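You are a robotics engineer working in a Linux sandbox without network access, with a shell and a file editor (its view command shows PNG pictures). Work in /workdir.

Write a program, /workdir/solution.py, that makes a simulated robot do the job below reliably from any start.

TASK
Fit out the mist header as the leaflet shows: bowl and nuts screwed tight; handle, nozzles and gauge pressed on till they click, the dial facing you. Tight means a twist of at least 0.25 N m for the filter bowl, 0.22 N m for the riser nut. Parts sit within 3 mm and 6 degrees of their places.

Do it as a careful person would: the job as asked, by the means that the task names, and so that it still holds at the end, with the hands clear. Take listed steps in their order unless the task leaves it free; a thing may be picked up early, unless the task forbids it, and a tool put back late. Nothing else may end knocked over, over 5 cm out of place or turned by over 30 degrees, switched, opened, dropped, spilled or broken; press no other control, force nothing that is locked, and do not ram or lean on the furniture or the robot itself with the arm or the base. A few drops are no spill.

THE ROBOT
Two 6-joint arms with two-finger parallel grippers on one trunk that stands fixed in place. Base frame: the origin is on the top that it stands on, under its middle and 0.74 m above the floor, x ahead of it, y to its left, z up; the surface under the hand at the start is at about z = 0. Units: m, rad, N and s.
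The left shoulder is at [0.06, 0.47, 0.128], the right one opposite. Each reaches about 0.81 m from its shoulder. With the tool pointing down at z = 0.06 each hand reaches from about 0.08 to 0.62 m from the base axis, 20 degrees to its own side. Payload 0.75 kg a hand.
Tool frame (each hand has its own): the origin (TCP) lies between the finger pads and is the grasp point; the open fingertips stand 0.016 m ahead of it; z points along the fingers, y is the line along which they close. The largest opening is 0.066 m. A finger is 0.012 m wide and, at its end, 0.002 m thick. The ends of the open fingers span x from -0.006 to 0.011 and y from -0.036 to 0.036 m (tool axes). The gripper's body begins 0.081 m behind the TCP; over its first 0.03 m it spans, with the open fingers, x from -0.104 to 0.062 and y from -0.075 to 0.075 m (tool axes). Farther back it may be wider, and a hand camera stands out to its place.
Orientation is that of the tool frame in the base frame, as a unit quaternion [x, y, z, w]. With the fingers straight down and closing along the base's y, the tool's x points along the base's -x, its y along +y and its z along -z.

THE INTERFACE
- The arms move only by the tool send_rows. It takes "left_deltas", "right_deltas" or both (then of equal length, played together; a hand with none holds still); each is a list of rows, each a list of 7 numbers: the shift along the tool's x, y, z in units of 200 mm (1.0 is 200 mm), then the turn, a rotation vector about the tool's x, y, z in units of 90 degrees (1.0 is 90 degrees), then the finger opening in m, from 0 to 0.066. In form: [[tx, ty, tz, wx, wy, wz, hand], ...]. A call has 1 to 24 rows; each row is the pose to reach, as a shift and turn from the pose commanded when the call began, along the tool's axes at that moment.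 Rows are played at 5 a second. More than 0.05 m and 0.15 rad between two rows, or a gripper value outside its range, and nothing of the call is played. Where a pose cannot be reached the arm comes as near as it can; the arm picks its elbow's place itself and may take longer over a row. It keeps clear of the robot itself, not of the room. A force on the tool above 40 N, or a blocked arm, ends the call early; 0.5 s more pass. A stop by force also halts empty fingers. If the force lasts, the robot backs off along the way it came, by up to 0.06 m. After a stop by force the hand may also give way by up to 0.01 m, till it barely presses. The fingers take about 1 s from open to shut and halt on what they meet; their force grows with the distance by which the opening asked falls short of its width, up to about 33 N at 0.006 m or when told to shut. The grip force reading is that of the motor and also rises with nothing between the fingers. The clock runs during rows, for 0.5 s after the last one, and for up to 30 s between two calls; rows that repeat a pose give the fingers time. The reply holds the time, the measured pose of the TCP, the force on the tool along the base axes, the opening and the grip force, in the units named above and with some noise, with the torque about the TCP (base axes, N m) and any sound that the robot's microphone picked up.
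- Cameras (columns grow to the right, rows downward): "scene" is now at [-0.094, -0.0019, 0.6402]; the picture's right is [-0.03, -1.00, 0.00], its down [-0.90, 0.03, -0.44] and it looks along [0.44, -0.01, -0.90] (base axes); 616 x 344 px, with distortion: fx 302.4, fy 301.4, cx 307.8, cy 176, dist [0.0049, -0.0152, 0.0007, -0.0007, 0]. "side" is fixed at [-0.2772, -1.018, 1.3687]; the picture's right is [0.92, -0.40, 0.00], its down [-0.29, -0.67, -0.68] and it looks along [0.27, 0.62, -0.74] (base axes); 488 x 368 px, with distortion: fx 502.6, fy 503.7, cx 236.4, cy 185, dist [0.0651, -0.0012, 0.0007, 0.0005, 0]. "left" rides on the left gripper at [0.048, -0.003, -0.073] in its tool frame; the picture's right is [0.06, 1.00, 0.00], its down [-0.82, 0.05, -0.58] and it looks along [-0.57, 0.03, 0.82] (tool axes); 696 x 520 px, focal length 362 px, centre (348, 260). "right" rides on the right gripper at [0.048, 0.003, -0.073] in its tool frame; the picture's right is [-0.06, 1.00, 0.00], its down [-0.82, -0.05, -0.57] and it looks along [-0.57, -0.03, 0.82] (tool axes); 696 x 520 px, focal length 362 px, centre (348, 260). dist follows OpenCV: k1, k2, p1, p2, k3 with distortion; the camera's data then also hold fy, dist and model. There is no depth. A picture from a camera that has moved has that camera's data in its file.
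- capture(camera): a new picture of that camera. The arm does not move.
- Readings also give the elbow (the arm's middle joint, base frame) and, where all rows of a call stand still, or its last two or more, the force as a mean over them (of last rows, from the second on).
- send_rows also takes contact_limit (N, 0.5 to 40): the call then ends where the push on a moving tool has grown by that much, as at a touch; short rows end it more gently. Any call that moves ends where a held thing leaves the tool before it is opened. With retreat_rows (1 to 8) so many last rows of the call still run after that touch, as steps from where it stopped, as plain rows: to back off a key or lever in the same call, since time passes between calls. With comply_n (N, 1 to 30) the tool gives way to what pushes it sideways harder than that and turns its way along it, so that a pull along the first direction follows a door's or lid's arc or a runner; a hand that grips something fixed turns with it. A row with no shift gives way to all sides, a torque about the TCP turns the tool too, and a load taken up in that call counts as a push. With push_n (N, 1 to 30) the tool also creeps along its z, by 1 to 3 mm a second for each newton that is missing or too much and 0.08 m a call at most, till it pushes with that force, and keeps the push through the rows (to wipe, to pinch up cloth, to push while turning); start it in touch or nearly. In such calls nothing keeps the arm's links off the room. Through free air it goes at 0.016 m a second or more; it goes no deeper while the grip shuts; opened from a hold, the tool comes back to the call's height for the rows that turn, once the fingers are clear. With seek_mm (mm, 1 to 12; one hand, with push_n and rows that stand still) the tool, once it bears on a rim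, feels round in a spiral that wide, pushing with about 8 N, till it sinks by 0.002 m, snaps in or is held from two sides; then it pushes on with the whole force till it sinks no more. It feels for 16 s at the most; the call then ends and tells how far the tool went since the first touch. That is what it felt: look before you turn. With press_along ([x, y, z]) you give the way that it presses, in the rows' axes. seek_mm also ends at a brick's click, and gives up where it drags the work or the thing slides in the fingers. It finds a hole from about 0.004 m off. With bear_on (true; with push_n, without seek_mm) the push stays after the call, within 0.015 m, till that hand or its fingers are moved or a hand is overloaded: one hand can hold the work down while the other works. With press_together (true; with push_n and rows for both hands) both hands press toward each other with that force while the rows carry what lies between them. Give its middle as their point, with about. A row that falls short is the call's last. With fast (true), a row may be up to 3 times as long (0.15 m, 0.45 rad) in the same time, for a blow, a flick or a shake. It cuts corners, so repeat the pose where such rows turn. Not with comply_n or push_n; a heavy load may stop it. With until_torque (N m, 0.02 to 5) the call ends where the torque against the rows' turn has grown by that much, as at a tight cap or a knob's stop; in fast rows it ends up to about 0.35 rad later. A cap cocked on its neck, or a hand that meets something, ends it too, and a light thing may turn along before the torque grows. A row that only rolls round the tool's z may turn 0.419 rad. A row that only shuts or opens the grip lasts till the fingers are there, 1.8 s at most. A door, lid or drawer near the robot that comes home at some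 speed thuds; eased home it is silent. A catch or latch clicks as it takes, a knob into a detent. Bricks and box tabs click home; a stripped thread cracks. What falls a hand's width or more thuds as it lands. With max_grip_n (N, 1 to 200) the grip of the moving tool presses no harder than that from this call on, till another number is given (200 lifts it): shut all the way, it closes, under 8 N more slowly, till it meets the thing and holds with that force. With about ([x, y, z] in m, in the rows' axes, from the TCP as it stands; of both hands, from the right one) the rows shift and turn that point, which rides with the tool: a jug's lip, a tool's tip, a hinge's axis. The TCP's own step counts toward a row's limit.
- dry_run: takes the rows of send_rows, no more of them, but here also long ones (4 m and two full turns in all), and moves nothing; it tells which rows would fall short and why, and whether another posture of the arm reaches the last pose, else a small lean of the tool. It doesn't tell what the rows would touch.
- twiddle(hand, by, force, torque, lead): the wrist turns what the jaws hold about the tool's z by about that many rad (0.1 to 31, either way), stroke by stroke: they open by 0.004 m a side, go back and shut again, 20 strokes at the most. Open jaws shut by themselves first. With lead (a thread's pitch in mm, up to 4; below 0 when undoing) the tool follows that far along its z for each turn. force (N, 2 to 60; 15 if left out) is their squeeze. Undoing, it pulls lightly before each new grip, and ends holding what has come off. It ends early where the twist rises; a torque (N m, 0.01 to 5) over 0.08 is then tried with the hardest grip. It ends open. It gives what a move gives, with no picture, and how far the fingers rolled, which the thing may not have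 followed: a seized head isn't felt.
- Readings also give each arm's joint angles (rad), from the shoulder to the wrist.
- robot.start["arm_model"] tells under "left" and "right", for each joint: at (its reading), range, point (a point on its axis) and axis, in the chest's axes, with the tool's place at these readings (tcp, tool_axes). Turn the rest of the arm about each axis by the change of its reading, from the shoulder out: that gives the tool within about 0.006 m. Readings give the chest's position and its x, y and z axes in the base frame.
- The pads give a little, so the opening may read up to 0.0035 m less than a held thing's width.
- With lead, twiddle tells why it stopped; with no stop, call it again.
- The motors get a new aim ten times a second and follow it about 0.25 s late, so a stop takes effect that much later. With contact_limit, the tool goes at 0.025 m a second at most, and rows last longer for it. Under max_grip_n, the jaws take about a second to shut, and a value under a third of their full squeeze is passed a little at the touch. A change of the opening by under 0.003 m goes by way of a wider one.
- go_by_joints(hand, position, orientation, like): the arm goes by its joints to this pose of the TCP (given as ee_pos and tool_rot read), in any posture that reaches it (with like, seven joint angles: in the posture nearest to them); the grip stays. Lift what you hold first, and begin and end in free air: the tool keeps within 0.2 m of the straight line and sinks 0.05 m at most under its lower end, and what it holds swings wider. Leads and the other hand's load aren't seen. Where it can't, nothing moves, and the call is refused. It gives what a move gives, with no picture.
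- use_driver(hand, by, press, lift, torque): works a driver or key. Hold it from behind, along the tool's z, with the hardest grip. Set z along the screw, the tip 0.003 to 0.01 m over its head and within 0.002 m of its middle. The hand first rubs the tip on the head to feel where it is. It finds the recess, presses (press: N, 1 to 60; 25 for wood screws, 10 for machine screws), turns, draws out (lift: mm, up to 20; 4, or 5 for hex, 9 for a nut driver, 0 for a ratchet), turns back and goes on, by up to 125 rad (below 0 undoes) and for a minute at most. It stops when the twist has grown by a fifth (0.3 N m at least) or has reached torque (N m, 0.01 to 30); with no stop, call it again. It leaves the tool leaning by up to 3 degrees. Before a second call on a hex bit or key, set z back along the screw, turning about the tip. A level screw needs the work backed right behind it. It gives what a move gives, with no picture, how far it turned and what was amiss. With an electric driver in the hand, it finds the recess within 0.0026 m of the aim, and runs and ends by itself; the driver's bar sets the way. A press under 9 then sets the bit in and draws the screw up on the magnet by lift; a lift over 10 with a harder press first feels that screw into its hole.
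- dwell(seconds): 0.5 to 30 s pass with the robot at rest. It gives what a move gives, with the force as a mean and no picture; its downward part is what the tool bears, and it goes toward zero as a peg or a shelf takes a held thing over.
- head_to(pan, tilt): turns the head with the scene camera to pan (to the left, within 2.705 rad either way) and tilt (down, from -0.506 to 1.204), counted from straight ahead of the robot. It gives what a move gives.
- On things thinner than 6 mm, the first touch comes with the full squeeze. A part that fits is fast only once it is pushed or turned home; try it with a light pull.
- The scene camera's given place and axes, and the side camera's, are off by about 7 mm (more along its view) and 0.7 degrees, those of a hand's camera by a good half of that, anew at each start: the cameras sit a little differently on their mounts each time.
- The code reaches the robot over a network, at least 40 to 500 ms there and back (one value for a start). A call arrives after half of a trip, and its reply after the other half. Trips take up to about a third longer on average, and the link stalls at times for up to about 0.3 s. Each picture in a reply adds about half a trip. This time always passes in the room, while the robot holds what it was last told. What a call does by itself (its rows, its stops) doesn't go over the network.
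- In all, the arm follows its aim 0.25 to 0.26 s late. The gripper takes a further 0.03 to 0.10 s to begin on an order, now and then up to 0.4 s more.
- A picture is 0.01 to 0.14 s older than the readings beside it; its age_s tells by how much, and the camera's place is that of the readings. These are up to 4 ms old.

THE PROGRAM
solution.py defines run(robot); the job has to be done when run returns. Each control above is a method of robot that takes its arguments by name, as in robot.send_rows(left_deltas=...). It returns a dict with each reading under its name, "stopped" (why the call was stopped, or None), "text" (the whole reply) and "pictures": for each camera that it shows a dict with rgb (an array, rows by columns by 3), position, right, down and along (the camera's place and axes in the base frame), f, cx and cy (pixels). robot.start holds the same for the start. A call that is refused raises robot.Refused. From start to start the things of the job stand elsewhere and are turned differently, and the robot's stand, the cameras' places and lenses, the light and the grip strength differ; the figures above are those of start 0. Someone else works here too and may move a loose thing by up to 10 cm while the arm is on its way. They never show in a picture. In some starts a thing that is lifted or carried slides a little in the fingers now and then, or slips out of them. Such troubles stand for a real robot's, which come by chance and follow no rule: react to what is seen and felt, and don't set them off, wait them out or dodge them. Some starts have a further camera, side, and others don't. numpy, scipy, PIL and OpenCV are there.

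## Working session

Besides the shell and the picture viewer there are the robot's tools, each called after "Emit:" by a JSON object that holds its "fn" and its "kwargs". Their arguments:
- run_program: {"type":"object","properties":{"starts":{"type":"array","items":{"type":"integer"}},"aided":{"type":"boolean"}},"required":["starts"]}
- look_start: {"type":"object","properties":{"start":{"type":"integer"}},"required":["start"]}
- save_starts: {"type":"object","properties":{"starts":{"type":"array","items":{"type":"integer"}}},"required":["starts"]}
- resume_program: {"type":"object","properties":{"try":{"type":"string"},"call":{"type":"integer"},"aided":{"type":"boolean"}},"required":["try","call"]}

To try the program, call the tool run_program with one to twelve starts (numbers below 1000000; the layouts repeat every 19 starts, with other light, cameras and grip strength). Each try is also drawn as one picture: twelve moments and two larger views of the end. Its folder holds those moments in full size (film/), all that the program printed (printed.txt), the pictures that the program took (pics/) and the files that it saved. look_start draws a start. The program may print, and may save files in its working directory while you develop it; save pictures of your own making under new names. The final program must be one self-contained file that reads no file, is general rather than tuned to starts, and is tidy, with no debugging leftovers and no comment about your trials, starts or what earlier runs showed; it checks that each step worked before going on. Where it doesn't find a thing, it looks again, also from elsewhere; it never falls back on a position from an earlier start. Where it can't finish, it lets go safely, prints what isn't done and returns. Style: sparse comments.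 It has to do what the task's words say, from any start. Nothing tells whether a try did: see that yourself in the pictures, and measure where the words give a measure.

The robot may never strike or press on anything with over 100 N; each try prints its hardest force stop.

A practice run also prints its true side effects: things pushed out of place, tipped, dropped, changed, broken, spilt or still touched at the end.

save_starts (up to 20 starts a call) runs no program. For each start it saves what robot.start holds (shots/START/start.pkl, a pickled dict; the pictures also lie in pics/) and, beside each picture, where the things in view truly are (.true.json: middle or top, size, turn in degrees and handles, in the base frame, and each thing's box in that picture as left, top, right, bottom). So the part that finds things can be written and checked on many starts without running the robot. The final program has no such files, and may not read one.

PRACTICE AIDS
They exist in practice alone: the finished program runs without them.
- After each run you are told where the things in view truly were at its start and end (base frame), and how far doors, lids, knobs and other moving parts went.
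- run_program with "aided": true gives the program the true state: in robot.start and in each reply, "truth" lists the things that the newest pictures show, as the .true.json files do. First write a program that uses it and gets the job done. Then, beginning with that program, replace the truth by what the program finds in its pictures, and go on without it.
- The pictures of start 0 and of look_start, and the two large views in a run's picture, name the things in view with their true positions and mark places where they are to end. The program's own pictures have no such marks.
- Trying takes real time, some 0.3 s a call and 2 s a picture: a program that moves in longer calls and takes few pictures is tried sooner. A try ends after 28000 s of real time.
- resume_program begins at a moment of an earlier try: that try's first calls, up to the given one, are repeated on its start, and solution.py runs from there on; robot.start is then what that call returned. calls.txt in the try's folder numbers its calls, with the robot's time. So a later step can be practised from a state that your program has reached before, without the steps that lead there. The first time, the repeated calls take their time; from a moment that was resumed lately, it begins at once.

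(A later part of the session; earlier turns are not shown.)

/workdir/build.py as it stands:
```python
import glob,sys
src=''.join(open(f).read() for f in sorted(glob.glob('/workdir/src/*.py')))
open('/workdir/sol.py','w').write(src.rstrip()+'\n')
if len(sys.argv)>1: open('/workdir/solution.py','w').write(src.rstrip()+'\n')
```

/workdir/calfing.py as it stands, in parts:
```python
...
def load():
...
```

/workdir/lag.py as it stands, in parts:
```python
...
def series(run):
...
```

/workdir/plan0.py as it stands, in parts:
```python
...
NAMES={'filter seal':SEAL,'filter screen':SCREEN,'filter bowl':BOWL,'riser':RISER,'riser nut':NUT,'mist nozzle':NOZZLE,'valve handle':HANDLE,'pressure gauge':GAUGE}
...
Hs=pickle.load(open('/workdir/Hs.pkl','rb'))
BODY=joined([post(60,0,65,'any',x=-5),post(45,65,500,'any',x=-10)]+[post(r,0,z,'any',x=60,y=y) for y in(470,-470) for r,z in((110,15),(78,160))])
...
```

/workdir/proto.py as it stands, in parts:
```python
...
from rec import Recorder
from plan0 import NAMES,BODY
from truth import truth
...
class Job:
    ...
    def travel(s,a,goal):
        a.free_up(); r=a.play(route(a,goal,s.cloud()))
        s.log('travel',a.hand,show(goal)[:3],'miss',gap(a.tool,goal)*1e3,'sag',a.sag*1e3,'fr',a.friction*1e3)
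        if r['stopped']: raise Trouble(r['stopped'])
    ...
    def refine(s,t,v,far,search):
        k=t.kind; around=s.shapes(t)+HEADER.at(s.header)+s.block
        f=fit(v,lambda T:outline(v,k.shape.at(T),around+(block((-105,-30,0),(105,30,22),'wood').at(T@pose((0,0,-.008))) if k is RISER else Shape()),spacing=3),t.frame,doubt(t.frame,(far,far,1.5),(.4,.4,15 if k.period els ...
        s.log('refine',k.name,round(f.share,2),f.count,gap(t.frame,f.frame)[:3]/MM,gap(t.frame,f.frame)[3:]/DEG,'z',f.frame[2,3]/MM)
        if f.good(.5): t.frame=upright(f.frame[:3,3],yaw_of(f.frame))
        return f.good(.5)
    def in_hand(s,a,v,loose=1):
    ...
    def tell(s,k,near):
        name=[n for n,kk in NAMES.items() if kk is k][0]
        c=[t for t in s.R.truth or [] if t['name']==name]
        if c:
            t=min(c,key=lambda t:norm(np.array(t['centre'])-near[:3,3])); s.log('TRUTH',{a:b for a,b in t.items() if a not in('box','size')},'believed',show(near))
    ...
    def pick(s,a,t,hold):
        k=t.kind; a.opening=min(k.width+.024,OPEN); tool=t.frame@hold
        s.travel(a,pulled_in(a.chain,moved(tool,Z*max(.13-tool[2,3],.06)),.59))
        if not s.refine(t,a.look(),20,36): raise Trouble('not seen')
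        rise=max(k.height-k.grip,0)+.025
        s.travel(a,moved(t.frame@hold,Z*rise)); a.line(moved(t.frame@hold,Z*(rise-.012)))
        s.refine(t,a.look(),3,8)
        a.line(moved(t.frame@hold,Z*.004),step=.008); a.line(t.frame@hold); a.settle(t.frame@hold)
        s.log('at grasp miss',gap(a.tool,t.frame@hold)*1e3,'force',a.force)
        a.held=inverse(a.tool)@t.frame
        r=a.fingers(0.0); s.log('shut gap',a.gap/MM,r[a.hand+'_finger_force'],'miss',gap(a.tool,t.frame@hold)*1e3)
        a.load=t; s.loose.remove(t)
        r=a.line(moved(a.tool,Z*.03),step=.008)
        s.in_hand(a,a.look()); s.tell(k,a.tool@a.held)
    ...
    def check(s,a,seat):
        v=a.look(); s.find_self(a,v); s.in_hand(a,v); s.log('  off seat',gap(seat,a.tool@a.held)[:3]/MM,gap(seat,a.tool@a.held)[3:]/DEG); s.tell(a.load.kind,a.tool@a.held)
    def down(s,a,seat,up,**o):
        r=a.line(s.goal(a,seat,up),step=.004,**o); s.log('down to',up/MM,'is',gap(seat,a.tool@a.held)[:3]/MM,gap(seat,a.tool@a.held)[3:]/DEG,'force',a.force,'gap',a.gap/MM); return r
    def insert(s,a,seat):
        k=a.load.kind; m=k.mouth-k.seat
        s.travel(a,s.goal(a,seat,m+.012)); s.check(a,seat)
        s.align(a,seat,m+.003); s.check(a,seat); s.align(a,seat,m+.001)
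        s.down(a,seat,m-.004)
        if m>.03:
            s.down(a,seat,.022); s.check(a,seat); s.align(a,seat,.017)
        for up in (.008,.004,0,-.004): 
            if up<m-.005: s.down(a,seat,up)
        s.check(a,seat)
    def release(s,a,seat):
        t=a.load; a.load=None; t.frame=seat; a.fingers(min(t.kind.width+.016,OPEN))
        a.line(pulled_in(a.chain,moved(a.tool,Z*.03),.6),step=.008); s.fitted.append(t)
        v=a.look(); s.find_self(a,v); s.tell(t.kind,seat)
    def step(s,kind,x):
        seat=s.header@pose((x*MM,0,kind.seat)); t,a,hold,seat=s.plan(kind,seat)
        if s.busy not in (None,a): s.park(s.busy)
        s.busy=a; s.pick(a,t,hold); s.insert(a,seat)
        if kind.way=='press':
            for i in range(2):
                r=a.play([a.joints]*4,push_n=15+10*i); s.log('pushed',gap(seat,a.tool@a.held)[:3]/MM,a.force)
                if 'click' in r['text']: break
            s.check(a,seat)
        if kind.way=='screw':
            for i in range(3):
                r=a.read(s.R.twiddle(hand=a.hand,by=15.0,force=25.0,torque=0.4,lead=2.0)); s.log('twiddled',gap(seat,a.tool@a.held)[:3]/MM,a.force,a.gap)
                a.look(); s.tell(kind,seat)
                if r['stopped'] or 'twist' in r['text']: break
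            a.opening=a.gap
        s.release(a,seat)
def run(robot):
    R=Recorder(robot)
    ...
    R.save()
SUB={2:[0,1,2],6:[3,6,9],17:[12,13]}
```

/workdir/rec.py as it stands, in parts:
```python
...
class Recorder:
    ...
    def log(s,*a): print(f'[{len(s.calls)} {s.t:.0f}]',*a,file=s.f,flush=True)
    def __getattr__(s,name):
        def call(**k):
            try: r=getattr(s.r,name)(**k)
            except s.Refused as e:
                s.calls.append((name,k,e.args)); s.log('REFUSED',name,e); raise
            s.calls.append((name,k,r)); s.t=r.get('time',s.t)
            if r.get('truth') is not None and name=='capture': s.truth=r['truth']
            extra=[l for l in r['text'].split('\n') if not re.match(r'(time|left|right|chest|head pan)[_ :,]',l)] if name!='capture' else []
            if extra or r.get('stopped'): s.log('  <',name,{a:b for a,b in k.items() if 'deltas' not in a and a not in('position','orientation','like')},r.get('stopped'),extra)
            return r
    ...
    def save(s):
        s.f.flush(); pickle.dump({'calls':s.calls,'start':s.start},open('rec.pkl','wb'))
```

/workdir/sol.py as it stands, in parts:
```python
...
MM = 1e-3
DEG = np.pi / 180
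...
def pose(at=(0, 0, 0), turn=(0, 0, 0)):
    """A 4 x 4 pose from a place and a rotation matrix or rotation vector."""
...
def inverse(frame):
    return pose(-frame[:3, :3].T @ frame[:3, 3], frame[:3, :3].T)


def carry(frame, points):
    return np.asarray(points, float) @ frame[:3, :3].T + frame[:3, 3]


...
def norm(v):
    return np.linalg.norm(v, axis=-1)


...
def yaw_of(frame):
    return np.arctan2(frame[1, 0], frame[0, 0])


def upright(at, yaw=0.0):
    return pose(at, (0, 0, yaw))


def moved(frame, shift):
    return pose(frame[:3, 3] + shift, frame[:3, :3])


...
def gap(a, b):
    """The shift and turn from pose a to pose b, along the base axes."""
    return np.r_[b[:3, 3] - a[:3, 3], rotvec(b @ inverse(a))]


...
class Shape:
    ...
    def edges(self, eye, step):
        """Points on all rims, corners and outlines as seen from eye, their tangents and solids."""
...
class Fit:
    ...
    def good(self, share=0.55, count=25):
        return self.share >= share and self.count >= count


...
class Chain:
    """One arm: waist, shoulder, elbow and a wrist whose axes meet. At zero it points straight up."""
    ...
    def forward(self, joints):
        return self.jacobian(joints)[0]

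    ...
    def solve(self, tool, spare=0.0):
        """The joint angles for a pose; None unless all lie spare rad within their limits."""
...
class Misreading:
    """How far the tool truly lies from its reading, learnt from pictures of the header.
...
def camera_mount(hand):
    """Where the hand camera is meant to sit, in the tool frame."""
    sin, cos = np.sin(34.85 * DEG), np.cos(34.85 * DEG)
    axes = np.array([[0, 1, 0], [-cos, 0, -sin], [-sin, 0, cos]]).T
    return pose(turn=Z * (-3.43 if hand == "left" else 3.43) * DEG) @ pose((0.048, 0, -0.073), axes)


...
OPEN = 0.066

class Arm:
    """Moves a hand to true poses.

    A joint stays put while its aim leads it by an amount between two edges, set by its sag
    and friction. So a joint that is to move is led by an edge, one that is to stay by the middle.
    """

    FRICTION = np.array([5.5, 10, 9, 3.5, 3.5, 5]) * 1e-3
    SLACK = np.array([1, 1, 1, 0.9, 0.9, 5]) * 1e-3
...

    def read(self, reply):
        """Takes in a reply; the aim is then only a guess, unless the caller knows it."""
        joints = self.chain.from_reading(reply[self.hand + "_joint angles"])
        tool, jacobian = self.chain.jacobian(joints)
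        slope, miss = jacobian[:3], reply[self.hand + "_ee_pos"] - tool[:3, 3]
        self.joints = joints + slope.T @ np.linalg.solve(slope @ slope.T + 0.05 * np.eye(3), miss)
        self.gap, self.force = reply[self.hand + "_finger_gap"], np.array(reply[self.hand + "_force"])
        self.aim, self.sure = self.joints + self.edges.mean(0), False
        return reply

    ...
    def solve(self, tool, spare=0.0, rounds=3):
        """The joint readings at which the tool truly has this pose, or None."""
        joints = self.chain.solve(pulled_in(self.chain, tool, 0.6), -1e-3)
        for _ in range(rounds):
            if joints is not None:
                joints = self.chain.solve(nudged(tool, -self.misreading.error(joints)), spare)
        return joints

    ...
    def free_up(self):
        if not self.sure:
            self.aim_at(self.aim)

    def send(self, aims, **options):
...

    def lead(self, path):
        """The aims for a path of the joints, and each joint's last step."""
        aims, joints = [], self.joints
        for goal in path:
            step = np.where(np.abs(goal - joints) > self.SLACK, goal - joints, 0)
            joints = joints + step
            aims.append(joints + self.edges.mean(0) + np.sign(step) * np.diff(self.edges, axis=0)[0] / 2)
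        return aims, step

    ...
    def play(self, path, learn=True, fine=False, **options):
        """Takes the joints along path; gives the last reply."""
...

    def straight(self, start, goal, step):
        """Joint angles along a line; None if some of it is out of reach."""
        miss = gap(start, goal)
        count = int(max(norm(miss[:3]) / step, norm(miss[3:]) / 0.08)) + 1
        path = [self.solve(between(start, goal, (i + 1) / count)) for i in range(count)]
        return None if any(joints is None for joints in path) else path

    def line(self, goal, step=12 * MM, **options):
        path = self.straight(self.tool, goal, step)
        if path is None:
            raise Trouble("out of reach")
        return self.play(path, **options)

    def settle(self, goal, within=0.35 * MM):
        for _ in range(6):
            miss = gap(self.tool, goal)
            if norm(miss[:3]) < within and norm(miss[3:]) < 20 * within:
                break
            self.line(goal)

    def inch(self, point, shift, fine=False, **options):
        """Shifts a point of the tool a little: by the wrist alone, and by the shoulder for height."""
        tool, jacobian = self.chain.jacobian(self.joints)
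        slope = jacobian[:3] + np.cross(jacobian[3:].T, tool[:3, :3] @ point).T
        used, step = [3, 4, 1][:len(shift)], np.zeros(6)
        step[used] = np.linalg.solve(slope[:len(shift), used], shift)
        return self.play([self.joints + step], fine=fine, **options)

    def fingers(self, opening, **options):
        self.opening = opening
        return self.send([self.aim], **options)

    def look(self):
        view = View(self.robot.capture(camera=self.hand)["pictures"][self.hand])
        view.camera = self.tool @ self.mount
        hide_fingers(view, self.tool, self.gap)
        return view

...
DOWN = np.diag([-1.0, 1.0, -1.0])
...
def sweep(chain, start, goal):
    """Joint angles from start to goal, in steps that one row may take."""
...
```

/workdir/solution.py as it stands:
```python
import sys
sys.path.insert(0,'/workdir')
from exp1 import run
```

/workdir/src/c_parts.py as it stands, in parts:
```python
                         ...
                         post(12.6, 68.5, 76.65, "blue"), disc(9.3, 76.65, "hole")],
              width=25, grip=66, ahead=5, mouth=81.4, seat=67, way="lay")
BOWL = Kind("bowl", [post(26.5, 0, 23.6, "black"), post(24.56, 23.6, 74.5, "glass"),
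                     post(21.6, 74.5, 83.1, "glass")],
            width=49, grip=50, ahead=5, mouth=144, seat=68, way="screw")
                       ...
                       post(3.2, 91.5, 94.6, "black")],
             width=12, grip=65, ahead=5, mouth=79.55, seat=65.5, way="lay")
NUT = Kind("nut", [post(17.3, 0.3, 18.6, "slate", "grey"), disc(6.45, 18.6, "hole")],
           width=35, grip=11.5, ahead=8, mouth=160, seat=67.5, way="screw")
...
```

```bash
cd /workdir && cat > lag5.py <<'E'
from lag import *
def feats(c,q):
    a=q[1]; b=q[1]+q[2]; T=c.forward(q); r=np.array([np.cos(q[0]),np.sin(q[0]),0]); h=T[:3,2]@r
    return np.sin(a),np.sin(b),h
rows=[]
for run in ['006_start2','006_start6','006_start17','007_start2','007_start6','007_start17','008_start2','008_start6','009_start2','010_start2','010_start6','011_start2','011_start6','005_start4','005_start9','005_start11','005_start14']:
    try: S=series(run)
    except Exception as e: print(run,e); continue
    last={}
    for s in S:
        p=last.get(s['h']); last[s['h']]=s
        if p is None or any(a is None for a in s['aims']) or p['aims'][-1] is None or abs(s['f'][2])>6: continue
        A=np.vstack([p['aims'][-1],s['aims']]); d=np.diff(A,axis=0); went=s['q']-p['q']
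        for j in range(6):
            mono=(np.sign(d[-3:,j])==np.sign(d[-1,j])).all()
            if mono and abs(d[-3:,j].sum())>.02 and went[j]*d[-1,j]>0 and abs(went[j])>.008:
                rows.append((run.split('t')[-1]+s['h'][0],j,np.sign(d[-1,j]),(A[-1,j]-s['q'][j])*1e3,*feats(s['chain'],s['q']),abs(d[-1,j])*1e3))
pickle.dump(rows,open('lagrows.pkl','wb'))
for j in range(6):
    R=[r for r in rows if r[1]==j]; M=np.array([r[2:] for r in R]); 
    s,y,sa,sb,h,v=M.T
    cols={0:[s*0+1,s],1:[s*0+1,sa,sb,s,s*sa],2:[s*0+1,sb,s,s*sb]}.get(j,[s*0+1,s])+[s*np.minimum(v,60)/60]
    A=np.array(cols).T; w=np.linalg.lstsq(A,y,rcond=None)[0]; res=y-A@w
    print(j,len(y),w,'rms',res.std().round(2))
    for k in sorted(set(r[0] for r in R)):
        m=np.array([r[0]==k for r in R])
        if m.sum()>5: print('    ',k,m.sum(),'up',res[m&(s>0)].mean().round(1) if (m&(s>0)).any() else None,'down',res[m&(s<0)].mean().round(1) if (m&(s<0)).any() else None,'sd',res[m].std().round(1),end=' |')
    print()
E
python3 lag5.py
```

```text
006_start2 [Errno 2] No such file or directory: '/workdir/runs/006_start2/rec.pkl'
006_start6 [Errno 2] No such file or directory: '/workdir/runs/006_start6/rec.pkl'
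006_start17 [Errno 2] No such file or directory: '/workdir/runs/006_start17/rec.pkl'
010_start2 [Errno 2] No such file or directory: '/workdir/runs/010_start2/rec.pkl'
010_start6 [Errno 2] No such file or directory: '/workdir/runs/010_start6/rec.pkl'
0 286 [-0.   3.6  0.8] rms 2.25
     11l 33 up -0.1 down 0.1 sd 2.0 |     11r 27 up 0.9 down 0.1 sd 2.3 |     14l 33 up -0.4 down 0.5 sd 2.1 |     14r 31 up 1.1 down -0.2 sd 2.4 |     2l 32 up -0.5 down 1.5 sd 2.4 |     4l 31 up -0.4 down 1.1 sd 2.4 |     4r 28 up -1.2 down -0.3 sd 2.0 |     9l 31 up 1.0 down -1.8 sd 2.2 |     9r 31 up 0.1 down -0.3 sd 2.0 |
1 315 [ -0.2 -16.6 -10.8   8.5   8.9  -0.4] rms 2.51
     11l 34 up -0.8 down 0.9 sd 2.1 |     11r 29 up 0.3 down -0.3 sd 2.3 |     14l 31 up -0.5 down 0.6 sd 2.2 |     14r 30 up -0.6 down -0.2 sd 2.1 |     2l 47 up 0.0 down -1.1 sd 3.8 |     4l 29 up 0.4 down 0.6 sd 1.6 |     4r 29 up -0.6 down -0.5 sd 1.8 |     6l 20 up -1.2 down -1.0 sd 3.4 |     9l 28 up 0.4 down 0.9 sd 1.6 |     9r 28 up 1.8 down -0.3 sd 2.4 |
2 320 [ 42.2 -51.9 -52.7  62.3   0. ] rms 4.22
     11l 35 up -0.4 down 0.8 sd 2.3 |     11r 28 up 0.5 down -0.9 sd 3.6 |     14l 32 up 1.1 down -0.1 sd 2.9 |     14r 31 up -0.2 down 0.7 sd 3.0 |     2l 46 up 0.4 down -0.3 sd 7.4 |     4l 27 up -1.8 down 0.3 sd 2.8 |     4r 29 up 0.7 down 0.4 sd 2.2 |     6l 24 up 2.2 down 4.8 sd 5.7 |     9l 30 up -1.5 down 0.4 sd 2.4 |     9r 29 up -0.5 down -3.0 sd 2.5 |
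3 16 [-0.9  0.7  0.7] rms 1.75

4 279 [-0.8  0.9  1.2] rms 3.55
     11l 28 up -0.6 down 1.1 sd 2.5 |     11r 26 up -0.1 down 0.2 sd 3.2 |     14l 28 up -0.0 down -1.3 sd 3.2 |     14r 29 up 0.1 down -0.3 sd 3.1 |     2l 35 up 0.2 down -0.9 sd 5.1 |     4l 26 up 0.8 down 1.9 sd 2.8 |     4r 27 up -0.6 down 0.0 sd 2.5 |     6l 24 up -3.0 down -2.9 sd 4.1 |     9l 25 up 0.4 down 1.4 sd 2.4 |     9r 27 up 2.8 down 0.8 sd 2.6 |
5 288 [-0.1  0.9  7. ] rms 2.96
     11l 35 up -0.3 down -1.3 sd 3.1 |     11r 28 up 0.9 down 1.4 sd 2.7 |     14l 32 up -1.2 down 0.4 sd 2.6 |     14r 31 up 2.5 down 1.6 sd 3.6 |     2l 31 up -0.9 down -2.0 sd 2.4 |     4l 31 up -2.0 down -1.0 sd 2.9 |     4r 29 up 1.1 down 0.3 sd 2.3 |     9l 31 up -0.4 down -0.4 sd 1.9 |     9r 31 up 0.7 down 1.2 sd 2.5 |
```

```bash
cd /workdir && python3 - <<'E'
import re
s=open('src/i_arm.py').read()
a=s.index('class Arm:'); b=s.index('    def read(self, reply)')
s=s[:a]+'''def dead_band(joints):
    """A joint stays put while its aim leads it by its sag, give or take its friction."""
    upper, fore = np.sin(joints[1]), np.sin(joints[1] + joints[2])
    sag = np.array([0, -16.6 * upper - 10.8 * fore, -9.7 * fore, 0, -1, 0])
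    return sag * 1e-3, (np.array([4, 3, 4, 1.5, 1.5, 3]) + 0.5 * np.abs(sag)) * 1e-3


class Arm:
    """Moves a hand to true poses, and keeps track of the aim that the motors have."""

    def __init__(self, robot, hand):
        self.robot, self.hand = robot, hand
        self.chain = Chain(robot.start["arm_model"][hand], robot.start["chest position"])
        self.misreading = Misreading(self.chain)
        self.mount = camera_mount(hand)
        self.opening, self.held, self.load = OPEN, None, None
        self.read(robot.start)

'''+s[b:]
s=s.replace("self.aim, self.sure = self.joints + self.edges.mean(0), False","self.aim, self.sure = self.joints + dead_band(self.joints)[0], False")
a=s.index('    def lead(self, path)'); b=s.index('    def straight(')
s=s[:a]+'''    def play(self, path, **options):
        """Takes the joints along path; gives the last reply."""
        aims, joints = [], self.joints
        for goal in path:
            step = np.where(np.abs(goal - joints) > 1e-3, goal - joints, 0)
            joints = joints + step
            sag, friction = dead_band(joints)
            aims.append(joints + sag + np.sign(step) * friction)
        for i in range(0, len(aims), 24):
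            reply = self.send(aims[i:i + 24], **options)
            if reply["stopped"]:
                break
        return reply

'''+s[b:]
a=s.index('    def settle('); b=s.index('    def fingers(')
s=s[:a]+'''    def inch(self, point, shift, used, gain=1.0, rows=3, **options):
        """Shifts a point of the tool a little, by just the joints that are used."""
        tool, jacobian = self.chain.jacobian(self.joints)
        slope = jacobian[:3] + np.cross(jacobian[3:].T, tool[:3, :3] @ point).T
        axes, step = [i for i in range(3) if shift[i] is not None], np.zeros(6)
        step[used] = np.linalg.solve(slope[np.ix_(axes, used)], [shift[i] for i in axes])
        sag, friction = dead_band(self.joints)
        way = np.sign(step) * (np.abs(step) > 1e-3)
        lead = way * np.clip(way * (self.aim - self.joints - sag), 0.8 * friction, 1.5 * friction + 3e-3)
        first, last = self.joints + sag + lead, self.joints + sag + lead + gain * np.abs(way) * step
        return self.send(list(np.linspace(first, last, rows + 1)[1:]), **options)

'''+s[b:]
open('src/i_arm.py','w').write(s)
E
python3 build.py
cat > exp1.py <<'E'
from sol import *
from rec import Recorder
def run(robot):
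    R=Recorder(robot); a=Arm(R,'left'); a.free_up(); rng=np.random.default_rng(1)
    gain,rows={2:(.5,1),6:(.5,3),17:(.8,3),4:(.8,6)}[R.n]; P=np.array([0,0,.03]); E=[]
    for p in ((0.2,0.12,0.16),(0.39,0.05,0.175),(0.44,0.1,0.16)):
        g=pose(p,DOWN); G=carry(g,P)
        for k in range(5):
            a.play(sweep(a.chain,a.joints,a.chain.solve(moved(g,Z*.012+rng.normal(size=3)*.003*(1,1,0)))))
            e=[]; err=lambda:(G-carry(a.tool,P))
            a.line(g,step=.005); e.append(err()/MM)
            for i in range(4):
                if norm(err()[:2])>.4*MM: a.inch(P,[*err()[:2],None],[3,4],gain,rows)
                e.append(err()/MM)
            a.inch(P,[None,None,err()[2]-.005],[1],1,3); e.append(err()/MM)
            R.log(*e,gap(a.tool,g)[3:]/DEG); E.append(e)
    E=np.array(E); print(gain,rows,'lat',norm(E[...,:2]).mean(0).round(2).tolist(),'max',norm(E[...,:2]).max(0).round(1).tolist(),'z',E[...,2].mean(0),E[...,2].std(0))
    R.save()
E
```

```text
(no output)
```

Emit:
{"fn": "run_program", "kwargs": {"starts": [2,6,17,4]}}

```text
start 2: the program ran to its end; ended at 93 s after 78 calls; force stops 0; side effects: none; picture: runs/012_start2/film.png
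truly, at the start (base frame, m): filter seal middle [0.211, 0.289, 0.021], turned -101.0 degrees; filter screen middle [0.332, 0.108, 0.039], turned -164.0 degrees; riser middle [0.284, -0.149, 0.056], turned -91.0 degrees; riser middle [0.283, -0.194, 0.056], turned -91.0 degrees; riser middle [0.283, -0.239, 0.056], turned -91.0 degrees; valve handle middle [0.307, 0.317, 0.01], turned 109.0 degrees; filter bowl middle [0.172, 0.173, 0.043], turned -28.0 degrees; pressure gauge middle [0.18, -0.088, 0.04], turned 16.0 degrees; riser nut middle [0.555, -0.24, 0.01], turned -138.0 degrees; mist nozzle middle [0.345, -0.449, 0.016], turned -25.0 degrees; riser nut middle [0.16, -0.34, 0.01], turned 70.0 degrees; mist nozzle middle [0.174, -0.254, 0.016], turned -45.0 degrees; riser nut middle [0.399, -0.393, 0.01], turned -30.0 degrees; mist nozzle middle [0.464, -0.246, 0.016], turned -46.0 degrees; leaflet middle [0.604, 0.085, 0.133], turned -101.0 degrees; fittings block middle [0.283, -0.159, 0.011], turned -91.0 degrees
truly, at the end (base frame, m): filter seal middle [0.211, 0.289, 0.021], turned -101.0 degrees; filter screen middle [0.332, 0.108, 0.039], turned -164.0 degrees; riser middle [0.284, -0.149, 0.056], turned -91.0 degrees; riser middle [0.283, -0.194, 0.056], turned -91.0 degrees; riser middle [0.283, -0.239, 0.056], turned -91.0 degrees; valve handle middle [0.307, 0.317, 0.01], turned 109.0 degrees; filter bowl middle [0.172, 0.173, 0.043], turned -28.0 degrees; pressure gauge middle [0.18, -0.088, 0.04], turned 16.0 degrees; riser nut middle [0.555, -0.24, 0.01], turned -138.0 degrees; mist nozzle middle [0.345, -0.449, 0.016], turned -25.0 degrees; riser nut middle [0.16, -0.34, 0.01], turned 70.0 degrees; mist nozzle middle [0.174, -0.254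, 0.016], turned -45.0 degrees; riser nut middle [0.399, -0.393, 0.01], turned -30.0 degrees; mist nozzle middle [0.464, -0.246, 0.016], turned -46.0 degrees; leaflet middle [0.604, 0.085, 0.133], turned -101.0 degrees; fittings block middle [0.283, -0.159, 0.011], turned -91.0 degrees
0.5 1 lat [0.92, 0.69, 0.57, 0.38, 0.41, 0.96] max [2.0, 2.0, 1.6, 0.8, 1.1, 1.7] z [ 0.1 -0.  -0.4 -0.8 -1.3  4.5] [0.9 1.5 2.  3.2 4.2 0.8]

start 6: the program ran to its end; ended at 108 s after 82 calls; force stops 0; side effects: none; picture: runs/012_start6/film.png
truly, at the start (base frame, m): filter seal middle [0.092, 0.282, 0.021], turned -63.0 degrees; filter screen middle [0.097, 0.196, 0.039], turned 126.0 degrees; riser middle [0.175, -0.118, 0.056], turned -102.0 degrees; riser middle [0.166, -0.162, 0.056], turned -102.0 degrees; riser middle [0.156, -0.206, 0.056], turned -102.0 degrees; valve handle middle [0.401, 0.251, 0.01], turned 131.0 degrees; filter bowl middle [0.181, 0.093, 0.043], turned 55.0 degrees; pressure gauge middle [0.028, 0.185, 0.04], turned -121.0 degrees; riser nut middle [0.161, -0.3, 0.01], turned 145.0 degrees; mist nozzle middle [0.383, -0.123, 0.016], turned 29.0 degrees; riser nut middle [-0.005, -0.322, 0.01], turned 17.0 degrees; mist nozzle middle [0.263, -0.242, 0.016], turned 67.0 degrees; riser nut middle [0.095, 0.042, 0.01], turned 166.0 degrees; mist nozzle middle [0.419, -0.161, 0.016], turned -88.0 degrees; fittings block middle [0.173, -0.128, 0.011], turned -102.0 degrees; leaflet middle [0.554, 0.115, 0.133], turned -93.0 degrees
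truly, at the end (base frame, m): filter seal middle [0.092, 0.282, 0.021], turned -63.0 degrees; filter screen middle [0.097, 0.196, 0.039], turned 126.0 degrees; riser middle [0.175, -0.118, 0.056], turned -102.0 degrees; riser middle [0.166, -0.162, 0.056], turned -102.0 degrees; riser middle [0.156, -0.206, 0.056], turned -102.0 degrees; valve handle middle [0.401, 0.251, 0.01], turned 131.0 degrees; filter bowl middle [0.181, 0.093, 0.043], turned 55.0 degrees; pressure gauge middle [0.028, 0.185, 0.04], turned -121.0 degrees; riser nut middle [0.161, -0.3, 0.01], turned 145.0 degrees; mist nozzle middle [0.383, -0.123, 0.016], turned 29.0 degrees; riser nut middle [-0.005, -0.322, 0.01], turned 17.0 degrees; mist nozzle middle [0.263, -0.242, 0.016], turned 67.0 degrees; riser nut middle [0.095, 0.042, 0.01], turned 166.0 degrees; mist nozzle middle [0.419, -0.161, 0.016], turned -88.0 degrees; leaflet middle [0.554, 0.115, 0.133], turned -93.0 degrees; fittings block middle [0.173, -0.128, 0.011], turned -102.0 degrees
0.5 3 lat [0.8, 0.75, 0.61, 0.55, 0.63, 0.94] max [2.0, 2.1, 1.5, 1.4, 2.3, 3.2] z [-0.4 -0.3 -0.4 -0.8 -1.   4.3] [0.7 1.5 1.6 1.8 1.9 1. ]

start 17: the program crashed; ended at 27 s after 24 calls; force stops 0; side effects: none; picture: runs/012_start17/film.png
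truly, at the start (base frame, m): filter seal middle [0.033, 0.265, 0.021], turned -75.0 degrees; filter screen middle [0.111, 0.146, 0.039], turned 44.0 degrees; riser middle [0.139, -0.013, 0.056], turned -94.0 degrees; riser middle [0.136, -0.058, 0.056], turned -94.0 degrees; riser middle [0.132, -0.103, 0.056], turned -94.0 degrees; valve handle middle [0.397, 0.363, 0.01], turned -112.0 degrees; filter bowl middle [0.009, 0.126, 0.043], turned 96.0 degrees; pressure gauge middle [0.206, 0.002, 0.04], turned 68.0 degrees; riser nut middle [0.185, -0.223, 0.01], turned -7.0 degrees; mist nozzle middle [0.238, -0.227, 0.016], turned 6.0 degrees; riser nut middle [0.402, -0.273, 0.01], turned -34.0 degrees; mist nozzle middle [0.439, -0.185, 0.016], turned 138.0 degrees; riser nut middle [0.389, 0.081, 0.01], turned -84.0 degrees; mist nozzle middle [0.386, 0.136, 0.016], turned 164.0 degrees; leaflet middle [0.55, 0.172, 0.133], turned -90.0 degrees; fittings block middle [0.138, -0.023, 0.011], turned -94.0 degrees
truly, at the end (base frame, m): filter seal middle [0.033, 0.265, 0.021], turned -75.0 degrees; filter screen middle [0.111, 0.146, 0.039], turned 44.0 degrees; riser middle [0.139, -0.013, 0.056], turned -94.0 degrees; riser middle [0.136, -0.058, 0.056], turned -94.0 degrees; riser middle [0.132, -0.103, 0.056], turned -94.0 degrees; valve handle middle [0.397, 0.363, 0.01], turned -112.0 degrees; filter bowl middle [0.009, 0.126, 0.043], turned 96.0 degrees; pressure gauge middle [0.206, 0.002, 0.04], turned 68.0 degrees; riser nut middle [0.185, -0.223, 0.01], turned -7.0 degrees; mist nozzle middle [0.238, -0.227, 0.016], turned 6.0 degrees; riser nut middle [0.402, -0.273, 0.01], turned -34.0 degrees; mist nozzle middle [0.439, -0.185, 0.016],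 turned 138.0 degrees; riser nut middle [0.389, 0.081, 0.01], turned -84.0 degrees; mist nozzle middle [0.386, 0.136, 0.016], turned 164.0 degrees; fittings block middle [0.138, -0.023, 0.011], turned -94.0 degrees; seal rest middle [0.033, 0.265, 0.009], turned -75.0 degrees
Traceback (most recent call last):
  File "/workdir/exp1.py", line 11, in run
    a.line(g,step=.005); e.append(err()/MM)
    ~~~~~~^^^^^^^^^^^^^
  File "/workdir/sol.py", line 807, in line
    return self.play(path, **options)
           ~~~~~~~~~^^^^^^^^^^^^^^^^^
  File "/workdir/sol.py", line 791, in play
    reply = self.send(aims[i:i + 24], **options)
  File "/workdir/sol.py", line 777, in send
    reply = self.read(self.robot.send_rows(**{self.hand + "_deltas": rows}, **options))
                      ~~~~~~~~~~~~~~~~~~~~^^^^^^^^^^^^^^^^^^^^^^^^^^^^^^^^^^^^^^^^^^^^
  File "/workdir/rec.py", line 11, in call
    try: r=getattr(s.r,name)(**k)
           ~~~~~~~~~~~~~~~~~^^^^^
Refused: row 1 steps farther than a row can; nothing moved

start 4: the program ran to its end; ended at 132 s after 87 calls; force stops 0; side effects: none; picture: runs/012_start4/film.png
truly, at the start (base frame, m): filter seal middle [0.189, 0.367, 0.021], turned -59.0 degrees; filter screen middle [0.39, 0.385, 0.039], turned 94.0 degrees; riser middle [0.183, -0.01, 0.056], turned -80.0 degrees; riser middle [0.19, -0.054, 0.056], turned -80.0 degrees; riser middle [0.198, -0.098, 0.056], turned -80.0 degrees; valve handle middle [0.482, 0.396, 0.01], turned 141.0 degrees; filter bowl middle [0.175, 0.243, 0.043], turned 56.0 degrees; pressure gauge middle [0.406, 0.146, 0.04], turned 63.0 degrees; riser nut middle [0.36, -0.201, 0.01], turned -141.0 degrees; mist nozzle middle [0.256, -0.262, 0.016], turned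 84.0 degrees; riser nut middle [0.276, -0.145, 0.01], turned 57.0 degrees; mist nozzle middle [0.401, 0.044, 0.016], turned -59.0 degrees; riser nut middle [0.541, -0.173, 0.01], turned 100.0 degrees; mist nozzle middle [0.333, -0.275, 0.016], turned 114.0 degrees; fittings block middle [0.184, -0.019, 0.011], turned -80.0 degrees; leaflet middle [0.586, 0.118, 0.133], turned -92.0 degrees
truly, at the end (base frame, m): filter seal middle [0.189, 0.367, 0.021], turned -59.0 degrees; filter screen middle [0.39, 0.385, 0.039], turned 94.0 degrees; riser middle [0.183, -0.01, 0.056], turned -80.0 degrees; riser middle [0.19, -0.054, 0.056], turned -80.0 degrees; riser middle [0.198, -0.098, 0.056], turned -80.0 degrees; valve handle middle [0.482, 0.396, 0.01], turned 141.0 degrees; filter bowl middle [0.175, 0.243, 0.043], turned 56.0 degrees; pressure gauge middle [0.406, 0.146, 0.04], turned 63.0 degrees; riser nut middle [0.36, -0.201, 0.01], turned -141.0 degrees; mist nozzle middle [0.256, -0.262, 0.016], turned 84.0 degrees; riser nut middle [0.276, -0.145, 0.01], turned 57.0 degrees; mist nozzle middle [0.401, 0.044, 0.016], turned -59.0 degrees; riser nut middle [0.541, -0.173, 0.01], turned 100.0 degrees; mist nozzle middle [0.333, -0.275, 0.016], turned 114.0 degrees; leaflet middle [0.586, 0.118, 0.133], turned -92.0 degrees; fittings block middle [0.184, -0.019, 0.011], turned -80.0 degrees
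0.8 6 lat [0.84, 0.72, 0.63, 0.63, 0.46, 0.82] max [1.6, 1.2, 1.6, 2.2, 1.4, 1.6] z [-0.1 -0.8 -1.1 -1.2 -1.1  4. ] [0.6 2.1 2.3 2.  2.  1.2]
```

```bash
cd /workdir; cat runs/012_start17/log.txt | cut -c1-250; cut -c1-200 runs/012_start4/log.txt; tail -5 runs/012_start17/calls.txt | cut -c1-300
```

```text
[4 5] [-0.  -0.1  0.2] [-0.  -0.1  0.2] [-0.  -0.1  0.2] [-0.  -0.1  0.2] [-0.  -0.1  0.2] [-0.1 -0.3  5.8] [-0.6 -0.4  0.2]
[8 10] [0.7 0.1 0.6] [0.2 0.1 1.1] [0.2 0.1 1.1] [0.2 0.1 1.1] [0.2 0.1 1.1] [0.4 0.3 4.7] [-0.4 -0.2 -0. ]
[12 14] [ 0.5  0.2 -0.3] [ 0.3 -0.2  0.2] [ 0.3 -0.2  0.2] [ 0.3 -0.2  0.2] [ 0.3 -0.2  0.2] [ 0.3 -0.3  4.7] [-0.6 -0.2 -0. ]
[19 22] [-0.1  0.7  0.2] [ 1.  -0.8  0.4] [ 0.3 -0.3  0.2] [ 0.4  1.4 -0.2] [-0.1 -0.3 -0.1] [-0.3 -0.1  4.5] [-0.8 -0.2 -0.1]
[22 26] [0.3 0.1 0.4] [0.3 0.1 0.4] [0.3 0.1 0.4] [0.3 0.1 0.4] [0.3 0.1 0.4] [0.  0.1 5.6] [-0.6 -0.4 -0. ]
[24 27] REFUSED send_rows row 1 steps farther than a row can; nothing moved
[4 5] [-0.1 -0.3 -0.3] [-0.1 -0.3 -0.3] [-0.1 -0.3 -0.3] [-0.1 -0.3 -0.3] [-0.1 -0.3 -0.3] [-0.  -0.2  5.9] [-0.7 -0.4  0.4]
[9 12] [-0.4  0.6 -0.1] [-0.5  0.9  0.3] [-0.1  0.1  0.2] [-0.1  0.1  0.2] [-0.1  0.1  0.2] [-0.5  0.7  3.7] [-0.4 -0.3 -0.1]
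[14 20] [-0.   0.5 -0.2] [-0.   0.4  0.2] [0.1 0.1 0.2] [0.1 0.1 0.2] [0.1 0.1 0.2] [-0.1  0.6  4.9] [-0.5 -0.3 -0. ]
[21 31] [-1.   0.6 -0. ] [0.4 0.5 0.1] [ 0.7  0.2 -0.1] [ 0.4  0.4 -0. ] [0.2 0.5 0. ] [-0.1  1.6  2.9] [ 0.1 -0.5 -0.2]
[28 42] [ 0.6 -0.5  0. ] [ 0.6 -0.4  0.4] [ 0.4 -0.3  0.2] [-0.5  2.1 -0. ] [0.2 0.7 0.1] [-0.   0.9  4.5] [-0.2 -0.2 -0. ]
[35 54] [ 0.3  0.4 -0. ] [ 1.  -0.2 -3.7] [-0.4 -0.1 -2.9] [-0.5  0.3 -3. ] [-0.6  0.4 -3.1] [-0.6  0.3  3.9] [-0.3 -0.3 -0.1]
[39 59] [ 0.6 -0.1 -0.6] [ 0.4 -0.   0.8] [ 0.4 -0.   0.8] [ 0.4 -0.   0.8] [ 0.4 -0.   0.8] [ 0.5 -0.7  5.9] [-0.4 -0.4 -0.2]
[46 70] [-0.7 -0.9  1.6] [-0.6 -0.7  2.6] [0.8 0.6 2.1] [0.4 0.8 1.3] [ 0.2 -1.3  2.2] [-0.3 -0.1  3.1] [ 0.1 -0.1  0.1]
[53 81] [ 0.3  1.3 -0.5] [ 0.5 -1.1 -4.9] [-1.1  1.1 -6. ] [-0.9  1.  -5.8] [ 0.6 -0.8 -4.9] [ 0.4 -0.6  3.5] [-0.8 -0.5  0.1]
[59 90] [ 0.3  0.8 -0. ] [ 1.1  0.1 -0.8] [-1.   1.1 -1.6] [-0.1 -0.3 -1.4] [-0.1 -0.3 -1.4] [-0.5  0.6  3.1] [-0.   0.1  0.1]
[62 94] [0.1 0.2 0.1] [0.1 0.2 0.1] [0.1 0.2 0.1] [0.1 0.2 0.1] [0.1 0.2 0.1] [-0.5  0.8  2.8] [0.1 0.1 0.1]
[66 100] [-1.   0.8  0.7] [ 0.1 -0.2 -3.9] [ 0.1 -0.2 -3.9] [ 0.1 -0.2 -3.9] [ 0.1 -0.2 -3.9] [-0.9  1.1  1.9] [-0.3 -0.5  0.1]
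[73 110] [ 0.4  0.6 -1.1] [ 0.9 -0.8  0.4] [-0.5  0.3  0.3] [-0.3  0.3  0.1] [-0.2  0.1  0.1] [ 0.6 -0.5  5.4] [-0.3 -0.2  0.2]
[80 121] [ 0.8  0.5 -0.4] [ 0.5 -0.2 -4.1] [-0.6  0.7 -5.4] [-0.6  1.  -4.3] [-0.  -0.1 -4.2] [ 0.1 -1.   5.1] [-0.7 -0.3  0.2]
[87 132] [ 0.8  1.3 -0. ] [1.  0.4 0.5] [1.  0.3 0.3] [ 0.6  0.4 -1.7] [ 0.4 -0.4 -1.9] [-0.5 -0.2  3.9] [-0.6  0.1  0.2]
19 22.4 s send_rows
20 23.2 s send_rows
21 24.4 s send_rows
22 25.7 s send_rows
23 26.7 s send_rows
```

```bash
cd /workdir && python3 - <<'E'
s=open('rec.py').read()
s=s.replace("""r'(time|left|right|chest|head pan)[_ :,]'""","""r'(time|(left|right)_(ee_pos|tool_rot|force|ft_torque|finger_gap|finger_force|joint angles|elbow)|chest position|chest axes|head pan, tilt):'""")
open('rec.py','w').write(s)
s=open('src/c_parts.py').read()
s=s.replace("mouth=81.4, seat=67, way","mouth=81.4, seat=64, way").replace("seat=65.5","seat=66")
open('src/c_parts.py','w').write(s)
s=open('proto.py').read()
s=s.replace(""",'sag',a.sag*1e3,'fr',a.friction*1e3)""",")")
s=s.replace("""a.line(moved(t.frame@hold,Z*.004),step=.008); a.line(t.frame@hold); a.settle(t.frame@hold)""","a.line(t.frame@hold,step=.006)")
s=s.replace("if f.good(.5): t.frame=upright(f.frame[:3,3],yaw_of(f.frame))\n        return f.good(.5)","if f.good(.4): t.frame=upright(f.frame[:3,3],yaw_of(f.frame))\n        return f.good(.4)")
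s=s.replace("""        lf=[t""","""        off=s.header[:3,3]-Hs[R.n%19][:3,3]; off[2]=0
        for t in s.loose: t.frame=moved(t.frame,off)
        lf=[t""").replace("from plan0 import NAMES,BODY","from plan0 import NAMES,BODY,Hs")
a=s.index("    def insert("); b=s.index("    def release(")
s=s[:a]+'''    def insert(s,a,seat):
        k=a.load.kind; m=k.mouth-k.seat; end={BOWL:.010,NUT:.008}.get(k,0)
        s.travel(a,s.goal(a,seat,m+.012)); s.check(a,seat)
        s.down(a,seat,m+.005); s.check(a,seat); s.down(a,seat,m-.005)
        up=m-.005
        while up>end-.003:
            up=max(up-.012,end-.003); s.down(a,seat,up)
        s.check(a,seat)
    def screw(s,a,seat):
        k=a.load.kind; R=s.R; R_=lambda: (R.calls[-1][2][a.hand+'_ft_torque'][2]); grip={2:200,6:200,21:15,25:15}[R.n]
        hold=a.held; part=a.tool@a.held; z=part[2,3]; yaw=yaw_of(part); total=0
        at=lambda yaw,z: upright((*seat[:2,3],z),yaw)@inverse(hold)
        for stroke in range(6):
            a.fingers(k.width+.010); a.free_up()
            back=a.joints[5]+2.7; n=int(back/.13)+1
            a.play([a.solve(at(yaw+back*(i+1)/n,z)) for i in range(n)]); yaw+=back
            a.fingers(0.,max_grip_n=grip); s.log('regrip gap',a.gap/MM,R.calls[-1][2][a.hand+'_finger_force'],'roll',a.joints[5],gap(at(yaw,z),a.tool)[:3]/MM,'tq',R_())
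            hard=0
            for c in range(13):
                a.play([a.solve(at(yaw-.1*(i+1),z-.002)) for i in range(4)]); yaw-=.4; total+=.4
                p=a.tool@hold; s.log('   turned %.1f'%total,'tq %.2f'%R_(),'lag %.1f'%((a.aim[5]-a.joints[5])*1e3),gap(seat,p)[:3]/MM,a.force,'%.1f'%(a.gap/MM))
                z=min(z,p[2,3]+.001); hard+=abs(R_())>.3
                if hard>=4: break
            a.look(); s.tell(k,seat)
            if hard>=4: break
'''+s[b:]
a=s.index("        if kind.way=='screw':"); b=s.index("        s.release(a,seat)\n")
s=s[:a]+"        if kind.way=='screw': s.screw(a,seat)\n"+s[b:]
s=s.replace("SUB={2:[0,1,2],6:[3,6,9],17:[12,13]}","SUB={2:[0,1,2],6:[3,6,9],21:[0,2],25:[4,7,10]}")
s=s.replace("def run(robot):\n    R=Recorder(robot)","def run(robot):\n    R=Recorder(robot)\n    if R.n==17:\n        import exp1; return exp1.run(robot)")
open('proto.py','w').write(s)
E
python3 build.py; echo "import sys; sys.path.insert(0,'/workdir'); from proto import run" > solution.py
```

```text
(no output)
```

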